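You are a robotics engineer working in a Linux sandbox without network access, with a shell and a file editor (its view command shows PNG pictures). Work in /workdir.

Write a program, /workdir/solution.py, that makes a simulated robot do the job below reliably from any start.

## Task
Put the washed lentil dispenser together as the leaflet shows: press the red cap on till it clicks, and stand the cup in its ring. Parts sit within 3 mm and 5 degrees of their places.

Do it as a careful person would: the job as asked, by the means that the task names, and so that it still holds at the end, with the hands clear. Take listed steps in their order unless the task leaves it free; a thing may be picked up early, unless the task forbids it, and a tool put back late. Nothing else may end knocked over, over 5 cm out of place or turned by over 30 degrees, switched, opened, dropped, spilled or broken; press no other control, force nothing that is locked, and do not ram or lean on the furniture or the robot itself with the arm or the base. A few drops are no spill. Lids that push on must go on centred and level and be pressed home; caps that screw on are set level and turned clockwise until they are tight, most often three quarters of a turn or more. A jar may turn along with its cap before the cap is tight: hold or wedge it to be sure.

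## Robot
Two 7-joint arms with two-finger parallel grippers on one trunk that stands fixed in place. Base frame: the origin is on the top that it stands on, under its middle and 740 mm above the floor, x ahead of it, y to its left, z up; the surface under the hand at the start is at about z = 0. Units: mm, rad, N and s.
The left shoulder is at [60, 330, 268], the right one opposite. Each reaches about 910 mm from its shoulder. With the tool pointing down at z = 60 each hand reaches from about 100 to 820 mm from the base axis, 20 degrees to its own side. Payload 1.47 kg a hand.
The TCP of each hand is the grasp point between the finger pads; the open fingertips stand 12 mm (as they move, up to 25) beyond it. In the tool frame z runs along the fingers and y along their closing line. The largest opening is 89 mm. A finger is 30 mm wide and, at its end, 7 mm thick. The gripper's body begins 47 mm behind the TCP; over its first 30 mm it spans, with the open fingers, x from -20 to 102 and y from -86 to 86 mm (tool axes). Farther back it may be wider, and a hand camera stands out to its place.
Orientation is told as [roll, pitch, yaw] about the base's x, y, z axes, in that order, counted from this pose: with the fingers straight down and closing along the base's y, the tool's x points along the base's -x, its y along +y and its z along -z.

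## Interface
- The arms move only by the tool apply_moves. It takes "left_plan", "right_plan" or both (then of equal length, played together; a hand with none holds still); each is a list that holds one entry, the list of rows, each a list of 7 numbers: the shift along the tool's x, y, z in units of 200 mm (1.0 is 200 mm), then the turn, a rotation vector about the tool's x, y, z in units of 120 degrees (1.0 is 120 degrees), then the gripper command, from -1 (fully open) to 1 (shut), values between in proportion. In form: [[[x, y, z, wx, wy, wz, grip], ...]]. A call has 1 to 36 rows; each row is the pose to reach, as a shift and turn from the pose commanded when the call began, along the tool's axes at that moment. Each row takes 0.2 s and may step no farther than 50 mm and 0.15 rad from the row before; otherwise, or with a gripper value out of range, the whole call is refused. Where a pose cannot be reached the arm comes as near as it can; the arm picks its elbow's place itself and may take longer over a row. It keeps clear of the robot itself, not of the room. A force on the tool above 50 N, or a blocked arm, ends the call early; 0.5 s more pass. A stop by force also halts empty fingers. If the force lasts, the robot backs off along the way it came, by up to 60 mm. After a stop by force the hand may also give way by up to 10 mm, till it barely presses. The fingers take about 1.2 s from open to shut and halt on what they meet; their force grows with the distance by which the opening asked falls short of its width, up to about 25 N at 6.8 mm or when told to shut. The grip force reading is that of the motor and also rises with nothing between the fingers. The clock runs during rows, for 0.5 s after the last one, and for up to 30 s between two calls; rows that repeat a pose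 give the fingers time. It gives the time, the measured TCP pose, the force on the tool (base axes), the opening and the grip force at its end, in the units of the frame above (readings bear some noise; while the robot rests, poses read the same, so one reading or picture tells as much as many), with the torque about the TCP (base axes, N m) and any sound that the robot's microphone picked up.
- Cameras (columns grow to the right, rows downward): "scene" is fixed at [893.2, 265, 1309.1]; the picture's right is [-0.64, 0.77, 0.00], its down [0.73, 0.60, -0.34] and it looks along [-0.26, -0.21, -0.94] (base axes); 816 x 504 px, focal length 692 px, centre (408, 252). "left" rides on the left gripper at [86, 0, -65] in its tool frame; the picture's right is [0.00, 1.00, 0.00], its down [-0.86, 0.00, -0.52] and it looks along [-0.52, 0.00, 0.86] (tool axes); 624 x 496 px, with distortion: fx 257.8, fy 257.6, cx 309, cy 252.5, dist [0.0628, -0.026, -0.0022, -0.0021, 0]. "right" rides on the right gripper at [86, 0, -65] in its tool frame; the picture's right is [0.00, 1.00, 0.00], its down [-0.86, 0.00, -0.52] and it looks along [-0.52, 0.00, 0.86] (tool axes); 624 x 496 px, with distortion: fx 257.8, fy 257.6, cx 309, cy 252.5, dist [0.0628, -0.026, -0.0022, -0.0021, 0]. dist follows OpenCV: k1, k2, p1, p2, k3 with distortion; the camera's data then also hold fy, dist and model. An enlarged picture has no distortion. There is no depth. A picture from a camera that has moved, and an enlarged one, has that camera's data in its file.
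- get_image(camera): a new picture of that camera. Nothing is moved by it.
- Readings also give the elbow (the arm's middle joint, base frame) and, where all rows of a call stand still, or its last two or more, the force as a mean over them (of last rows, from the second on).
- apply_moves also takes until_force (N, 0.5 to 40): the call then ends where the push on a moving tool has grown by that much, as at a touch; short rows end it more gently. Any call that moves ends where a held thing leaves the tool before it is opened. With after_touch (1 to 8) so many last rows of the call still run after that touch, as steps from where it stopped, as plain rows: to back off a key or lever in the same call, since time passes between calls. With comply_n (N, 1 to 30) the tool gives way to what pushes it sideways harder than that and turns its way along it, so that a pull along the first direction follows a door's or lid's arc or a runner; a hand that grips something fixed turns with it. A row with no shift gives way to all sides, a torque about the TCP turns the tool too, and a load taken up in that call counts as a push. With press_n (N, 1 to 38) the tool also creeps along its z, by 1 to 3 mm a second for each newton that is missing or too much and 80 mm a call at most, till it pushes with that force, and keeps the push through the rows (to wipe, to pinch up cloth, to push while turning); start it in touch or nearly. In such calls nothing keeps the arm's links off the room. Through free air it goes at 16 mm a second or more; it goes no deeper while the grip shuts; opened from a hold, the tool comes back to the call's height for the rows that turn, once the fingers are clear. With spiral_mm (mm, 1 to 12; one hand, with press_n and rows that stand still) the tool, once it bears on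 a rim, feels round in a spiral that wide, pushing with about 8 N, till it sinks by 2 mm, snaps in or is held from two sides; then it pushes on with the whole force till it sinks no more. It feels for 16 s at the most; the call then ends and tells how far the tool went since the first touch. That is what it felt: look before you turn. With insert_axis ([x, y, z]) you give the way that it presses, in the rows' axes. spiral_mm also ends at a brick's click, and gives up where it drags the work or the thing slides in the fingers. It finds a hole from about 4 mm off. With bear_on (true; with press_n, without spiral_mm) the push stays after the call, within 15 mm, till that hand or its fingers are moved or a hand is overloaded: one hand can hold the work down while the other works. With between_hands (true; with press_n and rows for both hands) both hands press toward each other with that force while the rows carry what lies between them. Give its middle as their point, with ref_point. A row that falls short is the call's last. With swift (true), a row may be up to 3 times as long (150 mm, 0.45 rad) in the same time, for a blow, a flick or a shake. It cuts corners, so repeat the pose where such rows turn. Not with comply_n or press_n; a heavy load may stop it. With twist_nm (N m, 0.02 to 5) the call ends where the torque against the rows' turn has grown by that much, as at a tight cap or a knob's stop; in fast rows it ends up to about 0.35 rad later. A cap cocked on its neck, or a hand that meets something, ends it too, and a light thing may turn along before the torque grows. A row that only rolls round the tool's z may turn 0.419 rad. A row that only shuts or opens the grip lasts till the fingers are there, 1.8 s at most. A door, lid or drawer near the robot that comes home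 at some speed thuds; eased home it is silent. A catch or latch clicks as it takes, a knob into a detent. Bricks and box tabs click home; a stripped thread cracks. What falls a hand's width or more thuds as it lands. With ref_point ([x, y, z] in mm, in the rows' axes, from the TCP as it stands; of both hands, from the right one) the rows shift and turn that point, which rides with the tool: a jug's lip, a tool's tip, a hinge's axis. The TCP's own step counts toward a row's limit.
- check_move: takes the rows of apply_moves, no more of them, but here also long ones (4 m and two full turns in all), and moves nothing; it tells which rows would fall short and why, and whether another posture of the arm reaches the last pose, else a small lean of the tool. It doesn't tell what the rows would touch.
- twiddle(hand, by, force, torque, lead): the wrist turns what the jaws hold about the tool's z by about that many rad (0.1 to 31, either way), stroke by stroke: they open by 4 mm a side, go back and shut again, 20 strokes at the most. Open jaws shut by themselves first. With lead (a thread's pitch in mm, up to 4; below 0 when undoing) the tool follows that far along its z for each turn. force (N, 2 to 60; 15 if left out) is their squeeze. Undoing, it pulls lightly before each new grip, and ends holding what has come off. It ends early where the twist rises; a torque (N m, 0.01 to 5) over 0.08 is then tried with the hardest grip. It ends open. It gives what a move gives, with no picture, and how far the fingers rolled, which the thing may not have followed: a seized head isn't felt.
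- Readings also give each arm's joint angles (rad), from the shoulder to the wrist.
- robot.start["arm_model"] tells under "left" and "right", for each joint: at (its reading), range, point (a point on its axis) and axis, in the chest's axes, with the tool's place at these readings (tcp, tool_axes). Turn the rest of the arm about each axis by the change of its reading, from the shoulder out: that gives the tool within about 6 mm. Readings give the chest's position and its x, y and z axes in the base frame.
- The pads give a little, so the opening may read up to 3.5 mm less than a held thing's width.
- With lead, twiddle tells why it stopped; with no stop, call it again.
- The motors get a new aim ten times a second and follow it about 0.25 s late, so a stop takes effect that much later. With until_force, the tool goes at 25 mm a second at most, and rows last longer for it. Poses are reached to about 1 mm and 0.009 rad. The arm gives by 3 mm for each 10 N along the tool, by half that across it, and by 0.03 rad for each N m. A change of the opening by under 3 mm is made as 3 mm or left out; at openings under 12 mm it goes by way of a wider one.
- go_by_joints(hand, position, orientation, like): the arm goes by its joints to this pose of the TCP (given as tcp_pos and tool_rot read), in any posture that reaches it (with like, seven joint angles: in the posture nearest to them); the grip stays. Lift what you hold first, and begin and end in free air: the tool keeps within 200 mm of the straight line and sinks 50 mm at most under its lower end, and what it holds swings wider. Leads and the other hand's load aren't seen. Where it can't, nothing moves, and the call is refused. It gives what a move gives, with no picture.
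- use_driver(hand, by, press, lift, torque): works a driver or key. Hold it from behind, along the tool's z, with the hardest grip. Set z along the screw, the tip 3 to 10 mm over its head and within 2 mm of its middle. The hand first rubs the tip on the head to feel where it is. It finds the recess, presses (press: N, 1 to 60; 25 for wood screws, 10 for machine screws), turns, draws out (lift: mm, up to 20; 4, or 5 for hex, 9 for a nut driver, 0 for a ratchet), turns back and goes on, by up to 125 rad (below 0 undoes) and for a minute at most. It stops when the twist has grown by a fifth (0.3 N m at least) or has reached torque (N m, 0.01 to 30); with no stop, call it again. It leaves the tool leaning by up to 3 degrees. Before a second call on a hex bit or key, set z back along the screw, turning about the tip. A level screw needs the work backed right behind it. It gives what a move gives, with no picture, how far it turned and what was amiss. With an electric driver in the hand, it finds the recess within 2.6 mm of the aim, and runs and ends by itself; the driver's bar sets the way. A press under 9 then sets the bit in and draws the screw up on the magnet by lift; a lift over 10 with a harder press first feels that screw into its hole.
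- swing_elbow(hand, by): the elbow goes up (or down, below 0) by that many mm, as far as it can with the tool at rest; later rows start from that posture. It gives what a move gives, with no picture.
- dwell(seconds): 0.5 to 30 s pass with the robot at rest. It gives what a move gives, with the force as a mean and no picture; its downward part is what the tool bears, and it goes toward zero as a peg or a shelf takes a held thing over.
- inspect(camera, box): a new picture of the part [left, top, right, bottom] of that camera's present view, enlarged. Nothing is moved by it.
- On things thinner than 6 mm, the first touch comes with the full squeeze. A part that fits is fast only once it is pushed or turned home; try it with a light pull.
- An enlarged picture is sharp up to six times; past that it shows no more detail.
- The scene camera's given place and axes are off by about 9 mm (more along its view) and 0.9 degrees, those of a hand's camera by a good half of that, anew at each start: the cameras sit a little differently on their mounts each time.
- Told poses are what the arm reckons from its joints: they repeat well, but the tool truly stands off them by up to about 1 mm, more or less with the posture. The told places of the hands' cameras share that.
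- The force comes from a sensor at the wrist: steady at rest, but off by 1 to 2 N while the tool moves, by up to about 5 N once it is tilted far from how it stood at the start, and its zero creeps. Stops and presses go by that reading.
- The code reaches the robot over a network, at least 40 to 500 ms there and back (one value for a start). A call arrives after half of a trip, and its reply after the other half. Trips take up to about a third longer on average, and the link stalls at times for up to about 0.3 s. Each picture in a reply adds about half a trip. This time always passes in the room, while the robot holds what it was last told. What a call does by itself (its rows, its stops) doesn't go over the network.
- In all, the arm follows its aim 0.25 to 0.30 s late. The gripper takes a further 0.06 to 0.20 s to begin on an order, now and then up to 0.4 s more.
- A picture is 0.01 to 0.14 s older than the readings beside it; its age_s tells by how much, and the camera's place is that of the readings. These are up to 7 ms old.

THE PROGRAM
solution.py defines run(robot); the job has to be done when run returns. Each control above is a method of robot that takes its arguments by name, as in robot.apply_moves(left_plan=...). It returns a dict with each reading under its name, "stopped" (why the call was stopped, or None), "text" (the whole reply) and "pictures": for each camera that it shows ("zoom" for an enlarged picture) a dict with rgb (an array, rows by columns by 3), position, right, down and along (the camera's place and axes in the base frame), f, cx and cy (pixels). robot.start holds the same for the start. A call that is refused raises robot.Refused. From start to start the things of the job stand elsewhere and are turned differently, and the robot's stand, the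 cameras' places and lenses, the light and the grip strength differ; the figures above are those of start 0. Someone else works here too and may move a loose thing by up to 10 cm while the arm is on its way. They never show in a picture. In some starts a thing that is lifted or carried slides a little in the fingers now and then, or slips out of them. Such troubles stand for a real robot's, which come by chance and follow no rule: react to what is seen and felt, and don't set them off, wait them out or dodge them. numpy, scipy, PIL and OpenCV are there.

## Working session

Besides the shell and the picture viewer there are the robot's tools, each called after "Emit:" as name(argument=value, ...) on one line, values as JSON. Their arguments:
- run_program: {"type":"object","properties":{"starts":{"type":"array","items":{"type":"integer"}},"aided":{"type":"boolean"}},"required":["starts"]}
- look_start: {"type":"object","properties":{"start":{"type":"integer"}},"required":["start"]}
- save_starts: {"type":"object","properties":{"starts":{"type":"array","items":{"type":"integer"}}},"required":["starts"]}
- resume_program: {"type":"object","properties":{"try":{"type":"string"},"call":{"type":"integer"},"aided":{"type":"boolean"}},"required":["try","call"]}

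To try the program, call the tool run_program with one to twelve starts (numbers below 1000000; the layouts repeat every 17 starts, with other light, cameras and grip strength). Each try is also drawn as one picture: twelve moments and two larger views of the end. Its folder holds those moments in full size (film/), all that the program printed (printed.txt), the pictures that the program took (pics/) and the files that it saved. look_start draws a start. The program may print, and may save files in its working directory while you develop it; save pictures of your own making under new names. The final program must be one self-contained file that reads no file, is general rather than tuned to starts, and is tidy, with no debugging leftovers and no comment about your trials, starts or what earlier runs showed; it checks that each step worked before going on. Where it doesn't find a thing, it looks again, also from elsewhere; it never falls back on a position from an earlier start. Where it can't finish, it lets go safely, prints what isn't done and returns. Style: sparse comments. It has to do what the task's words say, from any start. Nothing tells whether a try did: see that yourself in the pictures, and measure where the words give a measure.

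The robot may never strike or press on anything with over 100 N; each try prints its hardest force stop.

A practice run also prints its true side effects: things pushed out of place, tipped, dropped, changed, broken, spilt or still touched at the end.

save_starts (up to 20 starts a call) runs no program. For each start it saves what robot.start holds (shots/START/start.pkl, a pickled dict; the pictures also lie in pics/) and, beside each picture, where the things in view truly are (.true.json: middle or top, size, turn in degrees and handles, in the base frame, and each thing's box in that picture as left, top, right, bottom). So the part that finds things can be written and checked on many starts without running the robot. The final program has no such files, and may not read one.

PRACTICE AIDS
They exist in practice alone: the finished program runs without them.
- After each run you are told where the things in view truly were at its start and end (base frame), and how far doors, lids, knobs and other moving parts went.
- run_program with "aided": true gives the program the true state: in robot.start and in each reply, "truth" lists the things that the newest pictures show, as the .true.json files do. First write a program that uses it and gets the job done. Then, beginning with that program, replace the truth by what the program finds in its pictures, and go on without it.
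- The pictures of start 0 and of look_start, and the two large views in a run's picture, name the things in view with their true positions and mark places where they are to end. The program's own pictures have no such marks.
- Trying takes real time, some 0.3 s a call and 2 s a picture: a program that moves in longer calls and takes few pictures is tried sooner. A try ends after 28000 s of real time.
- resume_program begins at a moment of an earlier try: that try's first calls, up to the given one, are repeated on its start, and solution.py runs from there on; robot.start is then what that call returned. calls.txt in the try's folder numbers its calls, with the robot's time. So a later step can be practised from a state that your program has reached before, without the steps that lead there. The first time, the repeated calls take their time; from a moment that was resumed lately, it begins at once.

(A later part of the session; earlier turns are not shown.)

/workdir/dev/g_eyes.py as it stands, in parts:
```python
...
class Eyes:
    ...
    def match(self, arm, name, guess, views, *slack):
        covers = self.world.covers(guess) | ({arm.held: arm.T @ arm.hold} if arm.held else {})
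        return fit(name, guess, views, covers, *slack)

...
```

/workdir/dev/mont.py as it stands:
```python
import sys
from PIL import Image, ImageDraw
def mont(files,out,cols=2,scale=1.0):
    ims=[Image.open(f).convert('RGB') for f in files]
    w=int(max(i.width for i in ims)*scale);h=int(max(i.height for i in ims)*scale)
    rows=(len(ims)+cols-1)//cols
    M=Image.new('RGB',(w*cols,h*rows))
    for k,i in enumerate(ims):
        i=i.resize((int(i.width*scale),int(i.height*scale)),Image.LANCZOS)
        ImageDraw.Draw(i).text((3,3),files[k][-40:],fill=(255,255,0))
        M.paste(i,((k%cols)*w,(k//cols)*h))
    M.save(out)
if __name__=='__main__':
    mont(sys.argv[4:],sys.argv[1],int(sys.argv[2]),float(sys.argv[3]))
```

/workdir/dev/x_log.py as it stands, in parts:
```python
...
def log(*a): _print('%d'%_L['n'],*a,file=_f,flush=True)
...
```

View /tmp/m.jpg

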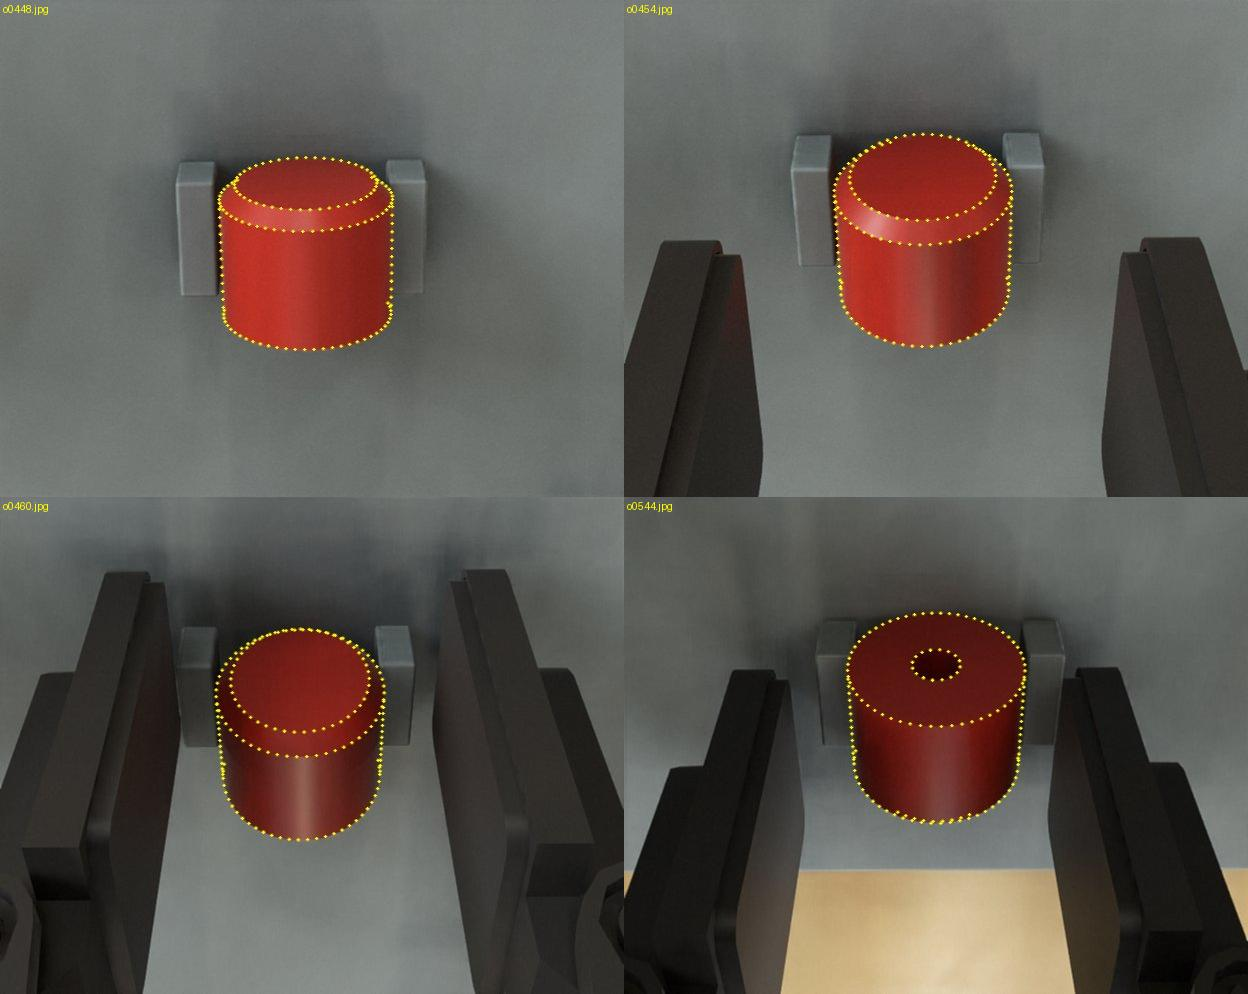

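```bash
cd /workdir/dev; sed -n 275,296p b_models.py; cat c_vision.py | sed -n 1,240p
```

```text
# How a thing is searched for: its colour, the width and height of that patch, how far the patch may lie from its
# middle, its usual and its upset attitudes, the yaws that look different, and its tilt on a board's edge.
Kind = namedtuple("Kind", "colour patch height span usual upset yaws tip sure", defaults=[0.42])
LEVEL, OVER = np.eye(4), turn(X, 180)
KINDS = {
    "stand": Kind("green", 170, 13, 70, [LEVEL], [], 360, 0),
    "leaflet": Kind("white", 300, 130, 110, [turn(Z, 50)], [], 80, 0),
    "basket": Kind("green", 130, 60, 110, [LEVEL], [], 180, 0),
    "sieve": Kind("orange", 85, 22, 24, [LEVEL], [OVER, turn(X, 95), turn(Y, 95)], 180, 8),
    "wheel": Kind("orange", 45, 38, 15, [turn(X, a) for a in range(-30, 60, 15)], [turn(Y, 90)], 180, 0),
    "cup": Kind("blue", 55, 35, 42, [LEVEL], [turn(Y, 90), turn(Y, -90), turn(X, -90), turn(X, 40), OVER], 360, 15),
    "cap": Kind("red", 20, 18, 10, [LEVEL], [turn(Y, 90), turn(Y, -90)], 360, 0),
    "tray": Kind("black", 90, 14, 26, [LEVEL], [], 360, 6),
    "lid": Kind("white", 90, 15, 30, [LEVEL], [turn(X, 155), turn(X + Y, 160)], 90, 8),
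    "housing": Kind("white", 75, 70, 42, [LEVEL], [turn(X, 90), turn(Y, 90), OVER], 180, 8, 0.47),
    "axle": Kind("black", 30, 30, 44, [LEVEL, turn(Y, -14)], [turn(Y, 90)], 360, 0),
    "hopper": Kind("clear", 85, 55, 40, [LEVEL], [turn(X, 90), turn(Y, 90), OVER], 180, 11, 0.33),
    "left board": Kind("grey", 270, 9, 70, [LEVEL], [], 180, 0, 0.3),
    "right board": Kind("grey", 270, 9, 70, [LEVEL], [], 180, 0, 0.3),
}

# Each part, in the leaflet's order: what it sits on, where, and the turns that leave it the same.

    def edges(self, points, along, reach):
        """The three clearest edges across each point: offsets in mm, weights, and the way an offset is measured."""
        pixels, scale = self.project(points), self.scale(points)
        tangent = self.project(points + 0.1 * along) - pixels
        usable = norm(tangent) > 0.02 * scale
        tangent = unit(tangent)
        normal = tangent[:, ::-1] * (1, -1)
        stride = max(0.6, np.median(scale) * reach / 40)
        count = int(reach * np.median(scale) / stride) + 3
        steps = stride * np.arange(-count, count + 1)
        profile = 0
        for slide in np.linspace(-1, 1, 5) * np.clip(np.median(scale), 1.5, 5):
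            spots = np.float32(pixels[:, None] + normal[:, None] * steps[:, None] + tangent[:, None] * slide)
            profile = profile + cv2.remap(self.smooth, spots, None, cv2.INTER_LINEAR, borderMode=cv2.BORDER_REPLICATE)
        slope = norm(profile[:, 2:] - profile[:, :-2]) / 10
        before, here, after = slope[:, :-2], slope[:, 1:-1], slope[:, 2:]
        peaks = np.where((here > before) & (here >= after), here, 0)
        offsets = steps[2:-2] + 0.5 * stride * (before - after) / np.minimum(before - 2 * here + after, -1e-9)
        peaks = np.clip(peaks - 1.5 * np.percentile(slope, 30, axis=1, keepdims=True) - 0.001, 0, None)
        weights = peaks / (peaks + 0.006) * usable[:, None]
        best = np.argsort(-weights / (1 + (steps[2:-2] / steps[-1]) ** 2), axis=1)[:, :3]
        lean = (normal * (pixels - self.middle)).sum(1) / self.f
        return (np.take_along_axis(offsets, best, 1) / scale[:, None], np.take_along_axis(weights, best, 1),
                np.c_[normal, -lean] @ self.T[:3, :3].T)

    def edge_maps(self, point, radius, step):
        """Edge strength round a point for each of eight directions, spread by the search step."""
        scale = self.scale(point)
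        shrink = min(1.0, 3 / (step * scale))
        middle, half = self.project(point), 1.2 * radius * scale
        low = np.clip(middle - half, 0, self.size - 12).astype(int)
        high = np.clip(middle + half, low + 12, self.size).astype(int)
        crop = self.smooth[low[1]:high[1], low[0]:high[0]]
        crop = cv2.resize(crop, None, fx=shrink, fy=shrink, interpolation=cv2.INTER_AREA)
        gx, gy = (cv2.Sobel(crop, -1, k, 1 - k) / 8 for k in (1, 0))
        xx, yy, xy = (cv2.blur((a * b).sum(-1), (3, 3)) for a, b in ((gx, gx), (gy, gy), (gx, gy)))
        strength, direction = np.sqrt(np.hypot(xx - yy, 2 * xy)), np.arctan2(2 * xy, xx - yy) / 2
        strength = strength / (strength + 0.012)
        maps = []
        for k in range(8):
            fitting = np.float32(strength * np.cos(direction - k * np.pi / 8) ** 16)
            fitting = np.clip(fitting - 0.7 * cv2.GaussianBlur(fitting, (0, 0), 5), 0, None)
            maps.append(cv2.GaussianBlur(cv2.dilate(fitting, np.ones((3, 3))), (0, 0), 0.4 * step * scale * shrink))
        return np.array(maps), low, shrink

    def paint(self, colour):
        """How much each pixel looks like the colour; the table's wood sets the shade and the colour cast."""
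        logs = np.log(cv2.GaussianBlur(self.rgb, (0, 0), 1.2) + 0.02)
        tones = np.stack([logs[..., 0] - logs[..., 1], logs[..., 2] - logs[..., 1], logs[..., 1]])
        wood = (np.abs(tones[0] - tones[1] - 0.65) < 0.3) & (tones[2] > np.median(tones[2]) - 0.3)
        cast = np.median(tones[:, wood if wood.mean() > 0.05 else ~wood], axis=1) - (0.22, -0.44, 0)
        red, blue, light = tones - np.clip(cast, (-0.08, -0.08, -3), 0.08)[:, None, None]
        plain = ramp(np.abs(red), 0.3, 0.2) * ramp(np.abs(blue + 0.08), 0.27, 0.17)
        if colour == "clear":
            teal = np.float32(-0.85 * red - 0.52 * blue - 0.04)
            ground = np.where((light > -0.8) & (np.abs(teal) < 0.12), teal, 0)
            coarse = cv2.resize(ground, None, fx=0.125, fy=0.125, interpolation=cv2.INTER_AREA)
            teal = teal - cv2.resize(median_filter(coarse, 21), tuple(self.size))
            return ramp(teal, 0.015, 0.05) * ramp(teal, 0.22, 0.15) * ramp(light, -0.8, -0.5)
        if colour == "white":
            ground = cv2.morphologyEx(np.float32(light), cv2.MORPH_OPEN, np.ones((15, 15)))
            return plain * np.maximum(ramp(light, 0.05, 0.3), ramp(light - ground, 0.15, 0.4) * ramp(light, -0.4, -0.1))
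        return {
            "green": ramp(red, -0.12, -0.25) * ramp(blue, 0.15, 0.05),
            "blue": ramp(blue, 0.1, 0.25) * ramp(red, 0, -0.1),
            "orange": ramp(red, 0.35, 0.48) * ramp(blue + 0.5 * red, -0.05, -0.2),
            "red": ramp(red, 0.45, 0.65) * ramp(blue + 0.5 * red, -0.05, 0.1),
            "black": plain * ramp(light, -0.6, -0.95),
            "grey": ramp(red - blue, 0.25, 0.15) * ramp(red, -0.25, -0.15) * ramp(light, -0.8, -0.5),
        }[colour]


def ramp(value, low, high):
    return np.clip((value - low) / (high - low), 0, 1)


def lookup(image, pixels):
    columns, rows = np.moveaxis(np.clip(pixels + 0.5, 0, np.array(image.shape[::-1]) - 1).astype(int), -1, 0)
    return image[rows, columns]


# ---------------------------------------------------------------- finding things

Match = namedtuple("Match", "T quality seen information")


def best(matches):
    return max(matches, key=lambda match: match.quality)


def edge_rows(name, T, views, covers, reach):
    """Edges near the model's visible ones, and how a small move of the model shifts it across them."""
    rows, shape = [], SHAPES[name]
    for view in views:
        points, along, visible = shape.outline(apply(inv(T), view.eye))
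        points, along = apply(T, points), along @ T[:3, :3].T
        visible &= view.shows(points)
        for other, place in covers.items():
            if other != name:
                visible &= ~SHAPES[other].hides(apply(inv(place), points), apply(inv(place), view.eye), 0.3)
        if visible.sum() > 5:
            points = points[visible]
            offsets, weights, across = view.edges(points, along[visible], reach)
            rows.append((offsets, weights, np.c_[across, np.cross(points - T[:3, 3], across)], 1 / view.scale(points)))
    return [np.concatenate(column) for column in zip(*rows)]


def fit(name, guess, views, covers, mm=3.0, degrees=4.0, axes=np.eye(3)):
    """The pose near the guess at which the model's edges lie best on those in the views."""
    spread = np.r_[np.ones(3) * mm, np.radians(np.ones(3) * degrees)]
    frame = np.kron(np.eye(2), axes)
    prior = frame @ np.diag(spread ** -2) @ frame.T
    wide = np.clip(1.5 * spread[:3].max() + spread[3:].max() * SHAPES[name].radius, 2.5, 25)
    T = guess
    for reach, starts in ((wide, 30), (max(2.5, wide / 3), 12), (2.0, 1)):
        rows = edge_rows(name, T, views, covers, reach)
        if not rows:
            return Match(guess, 0.0, 0, prior)
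        offsets, weights, J, pixel = rows
        home, trust = difference(T, guess), np.minimum(1, 0.5 / pixel)
        steps = (RNG.normal(size=(starts, 6)) * spread * 0.7 * reach / wide) @ frame.T
        steps[0] = 0
        for width in np.geomspace(reach / 4, max(0.3, reach / 12), 8):
            misses = offsets - (steps @ J.T)[..., None]
            likely = weights * np.exp(-0.5 * (misses / np.maximum(width, 0.7 * pixel)[:, None]) ** 2)
            shares = likely / (likely.sum(-1, keepdims=True) + 0.15) * weights * trust[:, None]
            information = (J.T * shares.sum(-1)[:, None]) @ J
            pull = (shares * misses).sum(-1) @ J + (home - steps) @ prior
            steps = steps + np.linalg.solve(information + prior, pull[..., None])[..., 0]
        support = likely.max(-1) @ trust
        k = np.argmax(0.3 * support - 0.5 * (((steps - home) @ prior) * (steps - home)).sum(1))
        T = nudged(T, steps[k])
    return Match(T, support[k] / trust.sum(), len(J) / len(SHAPES[name].samples), information[k])


def sweep(name, poses, spot, span, views, count=5):
    """The best few of these poses, each tried at all places round the spot."""
    shape = SHAPES[name]
    step = np.clip(shape.radius / 20, 1.2, 7)
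    grid = np.arange(-span, span + step / 2, step)
    shifts = np.array([(x, y, 0) for x, y in product(grid, grid) if np.hypot(x, y) <= span])
    poses = at(*spot[:2]) @ poses
    middle = apply(poses, shape.centre).mean(0)
    scores = np.zeros((len(poses), len(shifts)), np.float32)
    for view in views:
        maps, corner, shrink = view.edge_maps(middle, shape.radius + span, step)
        points, along, visible = shape.outline(apply(inv(poses), view.eye), len(shape.samples) // 130 + 1)
        points, along = apply(poses, points), along @ np.swapaxes(poses[:, :3, :3], 1, 2)
        pixels = view.project(points)
        tangent = view.project(points + 0.1 * along) - pixels
        bins = np.round(np.arctan2(tangent[..., 0], -tangent[..., 1]) * 8 / np.pi).astype(int) % 8
        moves = np.round((view.project(middle + shifts) - view.project(middle)) * shrink).astype(int)
        rim = np.abs(moves).max() + 1
        maps = np.pad(maps, ((0, 0), (2 * rim, 2 * rim), (2 * rim, 2 * rim)))
        _, height, width = maps.shape
        cells = np.clip((pixels - corner + 0.5) * shrink + 2 * rim, rim, (width - rim, height - rim)).astype(int)
        index = (bins * height + cells[..., 1]) * width + cells[..., 0]
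        for k in range(len(poses)):
            scores[k] += maps.ravel()[index[k, visible[k], None] + moves @ (1, width)].mean(0)
    found = []
    for k in np.argsort(-scores.max(1))[:60]:
        T = pose(shifts[scores[k].argmax()]) @ poses[k]
        if len(found) < count and not any(near(T, other, 3 * step, 14) for other in found):
            found.append(T)
    return found


def resting_poses(name, upset=False):
    """Poses round the origin in which the thing can lie, level or tipped on a board's edge."""
    shape, kind = SHAPES[name], KINDS[name]
    attitudes = kind.upset if upset else kind.usual
    yaw_step = np.clip(350 / shape.radius, 2, 12)
    poses = []
    for attitude in attitudes:
        yaws = np.arange(0, 360 if upset else kind.yaws, yaw_step)
        for tip in [np.eye(4)] + [turn(rot(Z * k * np.pi / 2) @ X, kind.tip) for k in range(4 if kind.tip else 0)]:
            T = tip @ attitude @ pose(-shape.centre)
            T = at(z=5 * (name in SEATS) - apply(T, shape.corners)[:, 2].min()) @ T
            poses += [turn(Z, yaw) @ T for yaw in yaws]
    return np.array(poses)


def colour_spots(name, views, places, count=3):
    """Free places on the table where the wide views show a patch of the thing's colour and size."""
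    kind = KINDS[name]
    spots = np.stack(np.meshgrid(np.arange(60, 900, 4.0), np.arange(-800, 800, 4.0), [kind.height]), -1)[:, :, 0]
    total, seen = np.zeros((2, *spots.shape[:2]), np.float32)
    vivid = kind.colour in ("red", "orange", "blue")
    others = {other: place for other, place in places.items() if other in KINDS and other != name
              and "board" not in other + name and (not vivid or other == "leaflet" or KINDS[other].colour == kind.colour)}
    for view in views:
        shown = view.shows(spots)
        for other, place in others.items():
            outline = cv2.convexHull(np.int32(view.project(apply(place, SHAPES[other].corners)).clip(-5000, 5000)))
            shown &= lookup(cv2.fillConvexPoly(np.zeros(view.size[::-1]), outline, 1), view.project(spots)) == 0
        total += lookup(view.paint(kind.colour), view.project(spots)) * shown
        seen += shown
    patch, size = np.where(seen > 0, total / np.maximum(seen, 1), 1), kind.patch / 8
    ground = cv2.morphologyEx(cv2.dilate(patch, np.ones((3, 3))), cv2.MORPH_OPEN, np.ones((int(size) * 2 + 21,) * 2))
    patch = (patch - ground).clip(0) * (seen > 0) * (spots[..., 0] < 780)
    patch = cv2.GaussianBlur(patch, (0, 0), 0.6 * size) - 0.9 * cv2.GaussianBlur(patch, (0, 0), 1.6 * size)
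    found = []
    while len(found) < count and patch.max() > 0.02:
        found.append(spots.reshape(-1, 3)[patch.argmax()])
        patch[norm(spots - found[-1]) < 0.8 * kind.patch + 15] = 0
    return found


def best_match(name, spot, views, covers, upset=False):
    """The best pose of the thing round the spot, whichever way it is turned."""
    loose = name in SEATS
    slack = (max(4, SHAPES[name].radius / 15), 6) if loose else ((8, 8, 3), (0.3, 0.3, 2))
    matches = []
    for T in sweep(name, resting_poses(name, upset), spot, KINDS[name].span, views):
        match = fit(name, T, views, covers, *slack)
        sunk = loose and apply(match.T, SHAPES[name].corners)[:, 2].min() < -4.5
        matches.append(match._replace(quality=match.quality * (1 - 0.15 * upset - 0.3 * sunk)))
    return best(matches)


def mount_correction(views, matches):
    """The camera's offset from its told place, such that all views put the thing in one place on the table."""
    posture_noise = np.diag([0.1] * 3 + [2e-6] * 3)
    roots = [np.linalg.cholesky(inv(inv(m.information + 1e-3 * np.eye(6)) + posture_noise)).T for m in matches]
    seen = [inv(view.T) @ match.T for view, match in zip(views, matches)]

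    def misses(x):
        correction, T = nudged(LEVEL, x[:6]), nudged(matches[0].T, x[6:])
        rows = [root @ difference(view.told @ correction @ S, T) for view, S, root in zip(views, seen, roots)]
        return np.concatenate(rows + [x[:6] / (4, 4, 8, 0.01, 0.01, 0.01), T[2, [0, 1, 3]] / (0.003, 0.003, 0.7)])

    x = least_squares(misses, np.zeros(12), x_scale=[1, 1, 1, 0.003, 0.003, 0.003] * 2).x
    return nudged(LEVEL, x[:6]), nudged(matches[0].T, x[6:])
```

```bash
cd /workdir/runs; python - <<'E'
import glob,re,collections
good=collections.defaultdict(list);bad=collections.defaultdict(list)
for f in sorted(glob.glob('03[5-9]_*/log.txt')):
    for l in open(f):
        if 'STATE' in l: break
        m=re.match(r'(\d+) match (\w+) .*? (\d) q (\S+) seen \S+ err (\S+)',l)
        if m:
            e=max(abs(float(x)) for x in m[5].split(',')[:2])
            (good if e<8 else bad)[m[2]].append((float(m[4]),f[:11]))
for n in good:
    print(n,'good low',[q for q,_ in sorted(good[n])[:8]],'n',len(good[n]),'bad high',sorted(bad[n])[::-1][:4])
E
```

```text
stand good low [0.35, 0.38, 0.39, 0.39, 0.4, 0.4, 0.41, 0.41] n 59 bad high [(0.57, '039_start47'), (0.54, '037_start32'), (0.53, '036_start21'), (0.5, '039_start55')]
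leaflet good low [0.46, 0.56, 0.57, 0.59, 0.63, 0.63, 0.64, 0.64] n 32 bad high [(0.74, '035_start20'), (0.54, '039_start55'), (0.49, '036_start21'), (0.44, '037_start41')]
basket good low [0.36, 0.39, 0.41, 0.41, 0.42, 0.43, 0.44, 0.45] n 23 bad high []
sieve good low [0.52, 0.53, 0.55, 0.56, 0.57, 0.59, 0.59, 0.6] n 36 bad high []
wheel good low [0.39, 0.4, 0.41, 0.42, 0.43, 0.44, 0.44, 0.45] n 39 bad high [(0.33, '038_start44'), (0.33, '036_start22'), (0.32, '038_start38'), (0.32, '036_start27')]
cup good low [0.13, 0.14, 0.15, 0.15, 0.17, 0.34, 0.35, 0.4] n 46 bad high [(0.25, '035_start20'), (0.22, '035_start20'), (0.19, '038_start37'), (0.18, '038_start37')]
cap good low [0.16, 0.19, 0.22, 0.24, 0.24, 0.25, 0.25, 0.26] n 49 bad high [(0.7, '038_start35'), (0.43, '039_start48'), (0.39, '039_start45'), (0.38, '039_start49')]
tray good low [0.25, 0.29, 0.34, 0.35, 0.36, 0.38, 0.39, 0.39] n 50 bad high [(0.35, '039_start56'), (0.3, '038_start39'), (0.28, '038_start40'), (0.27, '038_start36')]
axle good low [0.46, 0.48, 0.48, 0.5, 0.5, 0.5, 0.5, 0.52] n 36 bad high [(0.24, '039_start45'), (0.22, '037_start33'), (0.21, '039_start50'), (0.21, '039_start48')]
lid good low [0.39, 0.39, 0.43, 0.45, 0.46, 0.47, 0.47, 0.48] n 39 bad high [(0.35, '036_start22'), (0.26, '036_start27'), (0.19, '036_start22'), (0.15, '038_start35')]
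housing good low [0.47, 0.49, 0.49, 0.49, 0.51, 0.51, 0.51, 0.51] n 35 bad high [(0.34, '035_start20'), (0.31, '039_start46'), (0.28, '039_start42'), (0.27, '039_start46')]
hopper good low [0.17, 0.18, 0.31, 0.32, 0.33, 0.34, 0.35, 0.35] n 40 bad high [(0.19, '039_start48'), (0.12, '037_start31'), (0.1, '039_start48'), (0.1, '037_start31')]
right good low [0.25, 0.29, 0.32, 0.37, 0.37, 0.38, 0.4, 0.42] n 36 bad high [(0.42, '036_start24'), (0.41, '037_start41'), (0.08, '036_start24')]
left good low [0.37, 0.37, 0.42, 0.44, 0.44, 0.44, 0.45, 0.46] n 36 bad high []
```

```bash
cd /workdir/dev; W=160 ./lg 039_start46 78 100; echo; W=160 ./lg 039_start46 240 300; echo; W=160 ./lg 039_start46 640 700
```

```text
79 see tray  q 0.48 seen 0.45 d 0.3,0.6,-0.9|1.8,-0.2,-0.4 err 3.9,0.8,-3.6 y -58.4/-58 t 2.0/0
83   move right 12 {'until_force': 6} -> 593.2,-422.8,42.3 F -3.1,-0.1,5.3 gap 50.6 
85 see tray  q 0.53 seen 0.37 d 0.4,0.3,1.9|-0.9,0.9,-0.5 err 3.4,1.3,-1.7 y -58.9/-58 t 1.1/0
86   move right 1 {} -> 595.6,-423.9,44.7 F -1.2,-0.8,7.2 gap 32.0 
87 PRINT Setback: the right hand fell short: None.
96 see tray held q 0.39 seen 0.23 d 0.5,1.4,0.2|-1,0.5,1.2 err -2.4,0.8,-1.4 y 58.3/58 t 5.2/6
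96 slides 0.37 0.19 0.41 0.40 0.21 0.43 0.34 0.25 0.43 0.32 0.21 0.15 -> err -2.4,0.8,-1.4 y 58.3/58 t 5.2/6
97 see stand  q 0.72 seen 0.11 d -1.1,0.9,-0.3|0,0,-0.1 err -1.2,1.1,-0.9 y 57.2/57 t 0.0/0
100 see tray held q 0.42 seen 0.23 d 0.1,-0.1,0.4|-0.3,0.2,0.2 err -2.6,1,-0.9 y 57.7/57 t 5.1/6
100 see stand  q 0.70 seen 0.11 d -1.1,0.8,0|0,0,0 err -1.1,1,-0.6 y 57.2/57 t 0.0/0

242 see axle held q 0.74 seen 0.42 d 0,-0.2,-0.2|0,0.1,0 err -1.6,-2.1,-0.8 y 57.4/54 t 2.6/90
242 see housing  q 0.48 seen 0.30 d -0.1,-1.6,1.1|0.1,0,0.7 err -2.6,-5.4,-1.5 y 58.1/57 t 0.2/0
247 see axle held q 0.74 seen 0.41 d 0,-0.1,-0.3|0,0,0.1 err -1.3,-2.1,-0.2 y 57.9/60 t 2.6/90
247 see housing  q 0.48 seen 0.31 d -2.5,-0.7,1|0.1,-0.1,0.4 err -5.1,-4.5,-1.7 y 57.8/57 t 0.4/0
251   move left 36 {'until_force': 4} -> 556.1,36,154 F 2.6,2,0.5 gap 37.1 
257 entered axle [ 5.  -0.9  1.8]
258   move left 1 {} -> 556.2,34.3,154.4 F -0.1,1.1,-0.4 gap 56.3 
264 see stand  q 0.61 seen 0.16 d 1.3,2.6,0.2|0,0,0.2 err -0.8,-0.2,-2.4 y 57.3/57 t 0.1/0
265 see housing  q 0.56 seen 0.45 d -0.3,-0.6,0.4|0,0,-0.2 err -0.6,-0.7,-2 y 57.3/57 t 0.3/0
265 see axle  q 0.55 seen 0.50 d 3.2,2.9,-0.3|-1.3,1.2,-0.4 err -1,-0.4,0.4 y 57.2/-24 t 1.3/88
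265 confirm axle 4.9,-0.3,1.9|0.4,1.3,0 axis 31,-0.3
265 confirm SETBACK the axle is not home
265 PRINT Setback: the axle is not home.
268 see axle  q 0.50 seen 0.39 d 0.5,-0.2,-0.7|0.3,1.5,1.7 err 0.1,-1,-0.1 y 58.9/-24 t 2.4/88
271 see axle  q 0.57 seen 0.42 d -0.2,-0.1,0.3|-0.2,1.4,-1.1 err -0.5,-0.8,0.5 y 57.9/-24 t 3.8/88
274 see axle  q 0.69 seen 0.31 d 0.2,0.2,0.4|-0.4,-0.7,-0.6 err -0.5,-0.5,0.9 y 57.2/-24 t 3.2/88
278   move left 12 {'until_force': 6} -> 557.1,39.3,152.8 F 0.3,0.5,0.1 gap 56.3 
280 see axle  q 0.64 seen 0.20 d 0.2,-0.2,-0.6|0.3,0.2,1.2 err 0.1,-1,0.2 y 58.4/-24 t 3.3/88
281   move left 1 {} -> 557,39.8,152.5 F -0.4,1.1,0.6 gap 37.1 
284 see axle held q 0.62 seen 0.64 d -0.4,0.7,-1.4|0.9,-0.4,-0.5 err -0.3,-0.4,-0.7 y 57.9/-25 t 2.6/88
285 slides 0.63 0.62 0.62 0.63 0.60 0.61 0.61 0.40 0.38 0.62 0.29 0.40 -> err -0.3,-0.4,-0.7 y 57.9/-25 t 2.6/88
285 see housing  q 0.74 seen 0.08 d 0.7,0.2,0.1|0,0,-0.7 err -0.8,-0.5,-1.9 y 56.5/57 t 0.3/0
286   move left 2 {'until_force': 7} -> 595.9,98.9,154.4 F 0.2,0.5,-0.4 gap 37.1 
290 see axle held q 0.62 seen 0.64 d -0.5,0.7,-1.2|0.8,-0.4,-0.5 err -0.5,0.3,-0.8 y 56.7/-31 t 2.2/90
290 see housing  q 0.70 seen 0.11 d 0.8,0.4,0.1|0,0,-0.4 err -0.8,-0.3,-1.9 y 56.8/57 t 0.3/0
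294   move left 36 {'until_force': 4} -> 556.8,40,154.2 F 0.2,0.4,-0.8 gap 37.1 

641 see cup held q 0.75 seen 0.45 d 0.1,0.3,0.9|0.1,-0.1,-0.1 err 0.3,-0.7,-0.3 y 83.0/83 t 1.0/2
641 slides 0.75 0.32 0.34 0.75 0.22 0.35 0.45 0.25 0.27 0.73 0.32 0.23 -> err 0.3,-0.7,-0.3 y 83.0/83 t 1.0/2
645 see cup held q 0.77 seen 0.45 d -1,-0.3,-0.4|-0.5,-0.6,-0.8 err -0.2,0.6,-0.1 y -174.0/-173 t 1.1/0
647   move left 11 {'until_force': 4} -> 408.8,-194,62.4 F 0.2,0.4,0.6 gap 4.8 stopped in row 11 (left hand): the force on the tool changed by as much as was as
648   move left 1 {} -> 408.8,-194,62.3 F 0.4,0.3,0.1 gap 22.7 
651 PLAN cup 3.0 right cost 3.0 grip [  0.  -76.3  58.8] z [ 0.   0.4 -0.9] lean 25 DOWN None
655   move right 1 {} -> 349.7,-339.7,397.6 F -0.1,0.5,-0.1 gap 22.1 
658 see cup  q 0.59 seen 0.84 d 0.1,-2.3,-1.8|-0.5,0.1,0.6 err 0.2,-2,-1.7 y -172.9/-173 t 0.4/0
661 see cup  q 0.59 seen 0.83 d -0.3,-0.7,0|-0.1,0.1,-0.1 err -0.1,-2.6,-1.7 y -173.0/-173 t 0.5/0
664 see cup  q 0.05 seen 0.57 d -1,-1.4,0|0.6,0.6,-0.9 err -66.4,29.7,-1.4 y -173.9/-176 t 0.6/0
664 PRINT Setback: the cup is not where it should be.
687 PLAN cup 3.0 right cost 3.0 grip [  0.  -76.3  58.8] z [ 0.   0.4 -0.9] lean 25 DOWN None
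691 see cup  q 0.69 seen 0.84 d -1.6,0.4,4.3|-0.1,-0.5,0.3 err 0.1,-2.6,-1.8 y -176.6/-176 t 0.5/0
694 see cup  q 0.59 seen 0.82 d -0.1,0,0.1|0,0.2,0.3 err -0.1,-2.6,-1.7 y -176.3/-176 t 0.4/0
697 see cup  q 0.65 seen 0.55 d -0.1,-0.5,0.5|0.2,-1,0.1 err -0.6,-3.2,-1.2 y -176.3/-176 t 1.1/0
```

```bash
cd /workdir/runs; grep -E "calib" 039_*/log.txt | cut -c1-190; cd ../dev;  W=160 ./lg 039_start46 66 88;  W=160 ./lg 039_start46 100 245 'see|confirm|PLAN' | cut -c1-120 | head -60
```

```text
039_start42/log.txt:42 calib 0.66 0.4 0.0 | 0.62 0.6 0.1 | 0.55 0.5 0.1 | 0.68 0.3 0.1 |
039_start42/log.txt:42 calibrated left -1.5,-0.6,1.5|0,-0.1,-0.1 err -0.2,0,-0.3 y 42.2/42 t 0.0/0
039_start42/log.txt:58 calib 0.74 0.8 0.1 | 0.66 0.3 0.0 | 0.72 0.6 0.1 | 0.72 0.6 0.1 |
039_start42/log.txt:58 calibrated right 2.3,4.5,-1.7|-0.4,0.1,-0.1 err 0.3,-0.9,-1.5 y 42.5/42 t 0.1/0
039_start45/log.txt:41 calib 0.62 0.9 0.2 | 0.56 0.6 0.3 | 0.61 0.5 0.3 | 0.63 0.1 0.1 |
039_start45/log.txt:41 calibrated left 4.5,2.6,-2.4|0,-0.2,0 err 0.5,-0.1,-0.3 y -144.0/-144 t 0.1/0
039_start45/log.txt:57 calib 0.63 0.5 0.1 | 0.66 0.7 0.2 | 0.58 0.1 0.3 | 0.54 0.3 0.2 |
039_start45/log.txt:57 calibrated right -0.4,-6,11.5|0.1,0.1,-0.2 err -0.1,0.1,-0.8 y -143.6/-144 t 0.0/0
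039_start46/log.txt:46 calib 0.63 0.9 0.2 | 0.62 0.6 0.2 | 0.59 0.5 0.1 | 0.64 0.4 0.1 |
039_start46/log.txt:46 calibrated left 0.3,1.9,13.1|-0.2,0.2,0.2 err -0.3,-0.6,-1 y 57.2/57 t 0.1/0
039_start46/log.txt:62 calib 0.56 0.3 0.2 | 0.67 0.5 0.2 | 0.61 0.3 0.2 | 0.61 0.6 0.2 |
039_start46/log.txt:62 calibrated right -1.2,-0.1,-4.9|0.2,-0.3,0.4 err -0.1,0.1,-0.6 y 57.3/57 t 0.0/0
039_start47/log.txt:41 calib 0.56 0.4 0.1 | 0.56 0.4 0.1 | 0.58 0.2 0.2 | 0.62 0.4 0.1 |
039_start47/log.txt:41 calibrated left 1.8,2.1,1.6|0.4,0.2,0.8 err -0.5,-1,-0.5 y -160.4/-160 t 0.2/0
039_start47/log.txt:56 calib 0.64 0.5 0.1 | 0.56 0.3 0.0 | 0.67 0.1 0.1 | 0.65 0.4 0.1 |
039_start47/log.txt:56 calibrated right 3.5,-6.2,2.9|0.1,0.5,0.1 err 0,-1.2,-0.9 y -159.8/-160 t 0.2/0
039_start48/log.txt:42 calib 0.62 0.8 0.1 | 0.65 0.1 0.1 | 0.61 0.6 0.1 | 0.66 0.2 0.1 |
039_start48/log.txt:42 calibrated left -0.2,1,4.3|0.1,0.2,0.5 err -0.9,-1,-0.3 y 59.3/60 t 0.1/0
039_start48/log.txt:58 calib 0.58 0.8 0.1 | 0.61 0.6 0.3 | 0.64 0.5 0.2 | 0.60 0.7 0.2 |
039_start48/log.txt:58 calibrated right 4,-3.2,10|-0.3,0.3,-0.6 err -0.5,-0.6,-0.9 y 59.3/60 t 0.2/0
039_start49/log.txt:43 calib 0.63 0.3 0.4 | 0.53 1.0 0.2 | 0.56 1.1 0.4 | 0.55 0.4 0.3 |
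039_start49/log.txt:43 calibrated left -8.3,-1.3,6.9|0.4,-0.3,0.1 err -1.3,-0.3,-0.5 y -8.5/-8 t 0.2/0
039_start49/log.txt:58 calib 0.59 0.2 0.1 | 0.68 0.3 0.2 | 0.61 0.4 0.2 | 0.58 0.1 0.1 |
039_start49/log.txt:58 calibrated right 2.5,-3.6,8.9|0.2,0.3,0.6 err -0.3,0,-0.6 y -8.1/-8 t 0.2/0
039_start50/log.txt:41 calib 0.49 0.9 0.2 | 0.50 0.2 0.1 | 0.52 0.5 0.1 | 0.60 0.7 0.0 |
039_start50/log.txt:41 calibrated left -4.2,-1.7,8.3|0.2,0.2,0.2 err -0.4,-0.3,-0.1 y -158.6/-158 t 0.0/0
039_start50/log.txt:57 calib 0.60 0.7 0.2 | 0.51 0.1 0.2 | 0.56 0.3 0.3 | 0.53 0.4 0.2 |
039_start50/log.txt:57 calibrated right 2.8,-4.3,10|0,0.7,0.4 err -0.7,-0.9,-0.9 y -158.4/-158 t 0.2/0
039_start55/log.txt:42 calib 0.63 0.4 0.1 | 0.65 0.2 0.1 | 0.58 0.2 0.2 | 0.62 0.1 0.1 |
039_start55/log.txt:42 calibrated left -4.9,5.2,-1.3|-0.5,-0.2,0.2 err -1.5,-0.5,-0.5 y 65.4/66 t 0.1/0
039_start55/log.txt:58 calib 0.62 0.6 0.2 | 0.65 0.4 0.1 | 0.65 0.7 0.1 | 0.64 0.2 0.2 |
039_start55/log.txt:58 calibrated right -2.1,3.9,-2.2|-0.1,-0.4,0.1 err -1.3,-0.4,-1 y 65.5/66 t 0.3/0
039_start56/log.txt:43 calib 0.55 1.1 0.1 | 0.57 0.5 0.2 | 0.56 0.4 0.2 | 0.62 0.2 0.1 |
039_start56/log.txt:43 calibrated left 0.7,-0.5,3.7|-0.1,0.2,-0.8 err 0.6,0,-0.6 y 87.7/87 t 0.1/0
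039_start56/log.txt:59 calib 0.57 0.8 0.2 | 0.42 1.2 0.3 | 0.55 0.3 0.2 | 0.52 0.3 0.1 |
039_start56/log.txt:59 calibrated right 1.2,-4.4,0.8|0.8,0.4,-0.4 err 1.1,-0.1,-0.8 y 87.3/87 t 0.1/0
68 STATE [] ()
68 PLAN tray 1.2 right cost 1.2 grip [  0.  -53.7  35.8] z [ 0.   0.2 -1. ] lean 10 DOWN None
69   move right 1 {} -> 316.2,-589.8,494.3 F -0.2,-0.1,0.2 gap 49.9 
73 see tray  q 0.47 seen 0.59 d 2.2,0.2,-3.3|0.2,-2.3,-0.4 err 2.4,-0.3,-3.6 y -58.2/-58 t 1.9/0
76 see tray  q 0.43 seen 0.59 d 1.2,0.5,1|-1.9,0.1,0.2 err 3.7,0.6,-2.7 y -58.0/-58 t 2.1/0
79 see tray  q 0.48 seen 0.45 d 0.3,0.6,-0.9|1.8,-0.2,-0.4 err 3.9,0.8,-3.6 y -58.4/-58 t 2.0/0
83   move right 12 {'until_force': 6} -> 593.2,-422.8,42.3 F -3.1,-0.1,5.3 gap 50.6 
85 see tray  q 0.53 seen 0.37 d 0.4,0.3,1.9|-0.9,0.9,-0.5 err 3.4,1.3,-1.7 y -58.9/-58 t 1.1/0
86   move right 1 {} -> 595.6,-423.9,44.7 F -1.2,-0.8,7.2 gap 32.0 
87 PRINT Setback: the right hand fell short: None.
100 see tray held q 0.42 seen 0.23 d 0.1,-0.1,0.4|-0.3,0.2,0.2 err -2.6,1,-0.9 y 57.7/57 t 5.1/6
100 see stand  q 0.70 seen 0.11 d -1.1,0.8,0|0,0,0 err -1.1,1,-0.6 y 57.2/57 t 0.0/0
103 see tray held q 0.37 seen 0.23 d 0.1,0.3,0|-0.2,0.2,0.4 err -2.4,0.5,-1.9 y 57.4/56 t 4.8/5
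103 see stand  q 0.40 seen 0.11 d -1.3,1.6,0.3|0,0,0 err -1.4,1.8,-0.3 y 57.3/57 t 0.0/0
121 see stand  q 0.49 seen 0.87 d -0.1,0.1,-0.6|0,0.1,0 err -0.1,0.3,-1.2 y 57.3/57 t 0.1/0
121 see stand  q 0.49 seen 0.87 d 0,0,0|0,0,0 err -0.1,0.3,-1.2 y 57.3/57 t 0.2/0
121 see tray  q 0.41 seen 1.02 d 2,-0.8,-1.5|0.1,0.6,-0.7 err -1,0.3,-0.6 y 56.8/56 t 0.9/0
121 confirm tray -0.4,-0.1,0.3|0.6,0.3,-0.5 axis -0.4,-11.3
121 PLAN housing 0.7 left cost 0.7 grip [ 0.   0.  77.9] z [ 0.  0. -1.] lean 2 DOWN None
127 see housing  q 0.80 seen 0.48 d -3.8,0,-0.7|0.1,1.4,0 err -1.3,-1.2,-0.5 y 89.7/90 t 0.5/0
130 see housing  q 0.78 seen 0.48 d 0.1,-0.1,0.2|0,0,0 err -1.2,-1.3,-0.4 y 89.7/90 t 0.5/0
133 see housing  q 0.77 seen 0.48 d -0.5,0.1,0|0,0.1,0 err -1.6,-1.2,-0.4 y 89.8/90 t 0.3/0
136 see housing  q 0.74 seen 0.48 d 0.1,-0.1,0.1|-0.1,0,-0.1 err -1.5,-1.2,-0.3 y 89.7/90 t 0.3/0
141 see housing held q 0.71 seen 0.48 d 0.1,0,0.2|0.6,-0.2,-0.1 err -1.5,-1,-0.1 y 89.6/90 t 0.7/1
144 see housing held q 0.71 seen 0.48 d 0.1,0.6,0|-0.1,0,0.5 err -1.4,-0.6,0.1 y 57.7/58 t 0.2/0
145 see stand  q 0.68 seen 0.16 d -0.6,-1,0.7|0,0,0.1 err -0.7,-0.7,-0.6 y 57.3/57 t 0.2/0
148 see housing held q 0.71 seen 0.48 d 0,0.2,0|0,0,0 err -1.8,-0.3,0.1 y 57.3/57 t 0.6/1
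148 see stand  q 0.62 seen 0.16 d 0.1,0.2,0.2|0,0,0 err -0.6,-0.5,-0.4 y 57.3/57 t 0.2/0
151 see housing held q 0.75 seen 0.48 d 0,0.1,-0.1|0.1,0,0 err -1.4,-0.1,-0.2 y 57.3/57 t 0.4/1
151 see stand  q 0.64 seen 0.14 d 0,0,0.3|0,0,0 err -0.7,-0.8,-0.3 y 57.3/57 t 0.2/0
161 see stand  q 0.70 seen 0.17 d 0,0.1,0.3|0,0,-0.1 err -0.7,-0.6,-0.3 y 57.2/57 t 0.2/0
162 see stand  q 0.63 seen 0.17 d 0,0,0|0,0,0 err -0.7,-0.6,-0.2 y 57.2/57 t 0.2/0
162 see housing  q 0.75 seen 0.44 d 0.4,-0.1,-0.1|-0.2,-0.3,-0.1 err -1.7,-0.2,-0.3 y 57.1/57 t 0.4/0
162 confirm housing 0,-0.5,-0.7|-0.5,0,-0.1 axis 0,-0.5
162 PLAN wheel 0.7 left cost 0.7 grip [ 0.   0.  36.5] z [ 0.  0. -1.] lean 8 DOWN None
166 see wheel  q 0.74 seen 0.68 d -1.1,-0.7,-1.9|0.3,-0.2,0.1 err -0.6,-1.9,-1 y 89.8/0 t 7.4/90
169 see wheel  q 0.73 seen 0.68 d 0,-0.3,0.5|0.3,-0.1,0 err -0.5,-2.2,-0.6 y 89.8/0 t 7.3/90
172 see wheel  q 0.74 seen 0.67 d -0.2,0,0.1|0.2,0,-0.1 err -0.7,-2.2,-0.5 y 89.7/0 t 7.3/90
178 see wheel  q 0.68 seen 0.64 d -0.1,-0.1,0.4|-0.3,-0.1,0.1 err -0.8,-2.3,-0.1 y 89.8/0 t 7.2/90
183 see wheel held q 0.75 seen 0.42 d -0.7,-0.5,-0.4|0.1,0.1,-0.3 err -0.7,-2.1,-1 y 89.5/0 t 7.4/90
186 see wheel held q 0.70 seen 0.40 d 0.2,0,0.1|0.8,-0.1,0.1 err -1.8,-1.4,-0.7 y 57.3/153 t 0.7/90
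187 see stand  q 0.56 seen 0.25 d 0.7,-0.1,-0.3|0,0,0 err 0,-0.8,-0.5 y 57.2/57 t 0.1/0
190 see wheel held q 0.74 seen 0.40 d 0.2,-0.1,0.2|-0.2,0,0 err -1.5,-2.1,-0.5 y 57.2/104 t 0.5/89
190 see housing  q 0.74 seen 0.35 d 0,-0.4,0.2|0.1,0,0.1 err -1,-0.8,-0.3 y 57.2/57 t 0.3/0
193 see wheel held q 0.75 seen 0.40 d 0.2,-0.2,0.3|-0.2,0,-0.1 err -1.2,-1.2,-1 y 57.2/104 t 0.5/89
193 see housing  q 0.76 seen 0.29 d -0.2,-0.6,0.1|0.2,0,0.1 err -1.3,-1.1,-0.5 y 57.2/57 t 0.3/0
204 see stand  q 0.61 seen 0.23 d 0.1,-0.2,-0.2|0,0,-0.1 err 0,-1,-0.8 y 57.2/57 t 0.1/0
205 see housing  q 0.77 seen 0.46 d -0.4,-0.3,0|0.1,0.1,0.3 err -0.5,-2,-0.8 y 57.4/57 t 0.3/0
205 see wheel  q 0.63 seen 0.42 d 0.6,0.5,-0.1|-1.1,-2.2,0.2 err -0.8,-1.3,-0.5 y 57.4/147 t 2.4/90
205 confirm wheel 0.4,0.5,0.3|-2.1,0.1,0 axis -0.2,0.6
205 PLAN axle 2.1 left cost 2.1 grip [24.2 -4.4 16.5] z [-0.2  0.3 -1. ] lean 11 DOWN None
210 see axle  q 0.65 seen 0.60 d -0.9,-0.7,-1|0.2,6.1,-0.6 err 0,-1.3,-0.8 y 89.9/89 t 5.1/90
213 see axle  q 0.71 seen 0.60 d -0.3,-0.2,0.2|0,2.1,-0.2 err -0.4,-1.5,-0.7 y 89.7/89 t 2.9/90
216 see axle  q 0.69 seen 0.55 d 0,-0.5,0|0,0.6,0.1 err -0.4,-2,-0.6 y 89.8/89 t 2.3/90
222 see axle  q 0.70 seen 0.45 d 0,-0.2,0.2|-0.1,0,0 err -0.4,-2.2,-0.4 y 89.8/89 t 2.3/90
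227 see axle held q 0.71 seen 0.41 d 0.1,0.1,0.5|-0.1,0,-0.3 err -1,-1.9,-0.8 y 89.4/0 t 2.1/90
230 see axle held q 0.72 seen 0.41 d 0.5,-0.3,-0.2|0,0,0 err -1.1,-1.8,0.2 y 57.4/-33 t 0.3/90
231 see stand  q 0.45 seen 0.24 d -2.1,-1.9,-1.8|0,0,0 err -2.1,-2.8,-2.6 y 57.1/57 t 0.1/0
234 see axle held q 0.75 seen 0.41 d -0.1,0.2,0|0,0,0 err -1.4,-1.7,-0.1 y 57.3/-22 t 0.4/90
234 see housing  q 0.55 seen 0.14 d 0.1,-1.9,0.4|0,0,0.2 err -2.5,-5.6,-2.3 y 57.6/57 t 0.3/0
237 see axle held q 0.73 seen 0.41 d 0.4,0,-0.2|0,0,0.1 err -1.1,-2,-0.7 y 57.4/-22 t 0.4/90
237 see housing  q 0.53 seen 0.27 d -2.3,-0.3,1.1|0.1,0,0.1 err -4.9,-4.1,-1.5 y 57.5/57 t 0.3/0
242 see axle held q 0.74 seen 0.42 d 0,-0.2,-0.2|0,0.1,0 err -1.6,-2.1,-0.8 y 57.4/54 t 2.6/90
242 see housing  q 0.48 seen 0.30 d -0.1,-1.6,1.1|0.1,0,0.7 err -2.6,-5.4,-1.5 y 58.1/57 t 0.2/0
```

```bash
cd /workdir/runs/039_start46; python /workdir/dev/mont.py /tmp/m.jpg 2 1 o0073.jpg o0079.jpg o0231.jpg o0234.jpg o0237.jpg o0661.jpg
```

```text
(no output)
```

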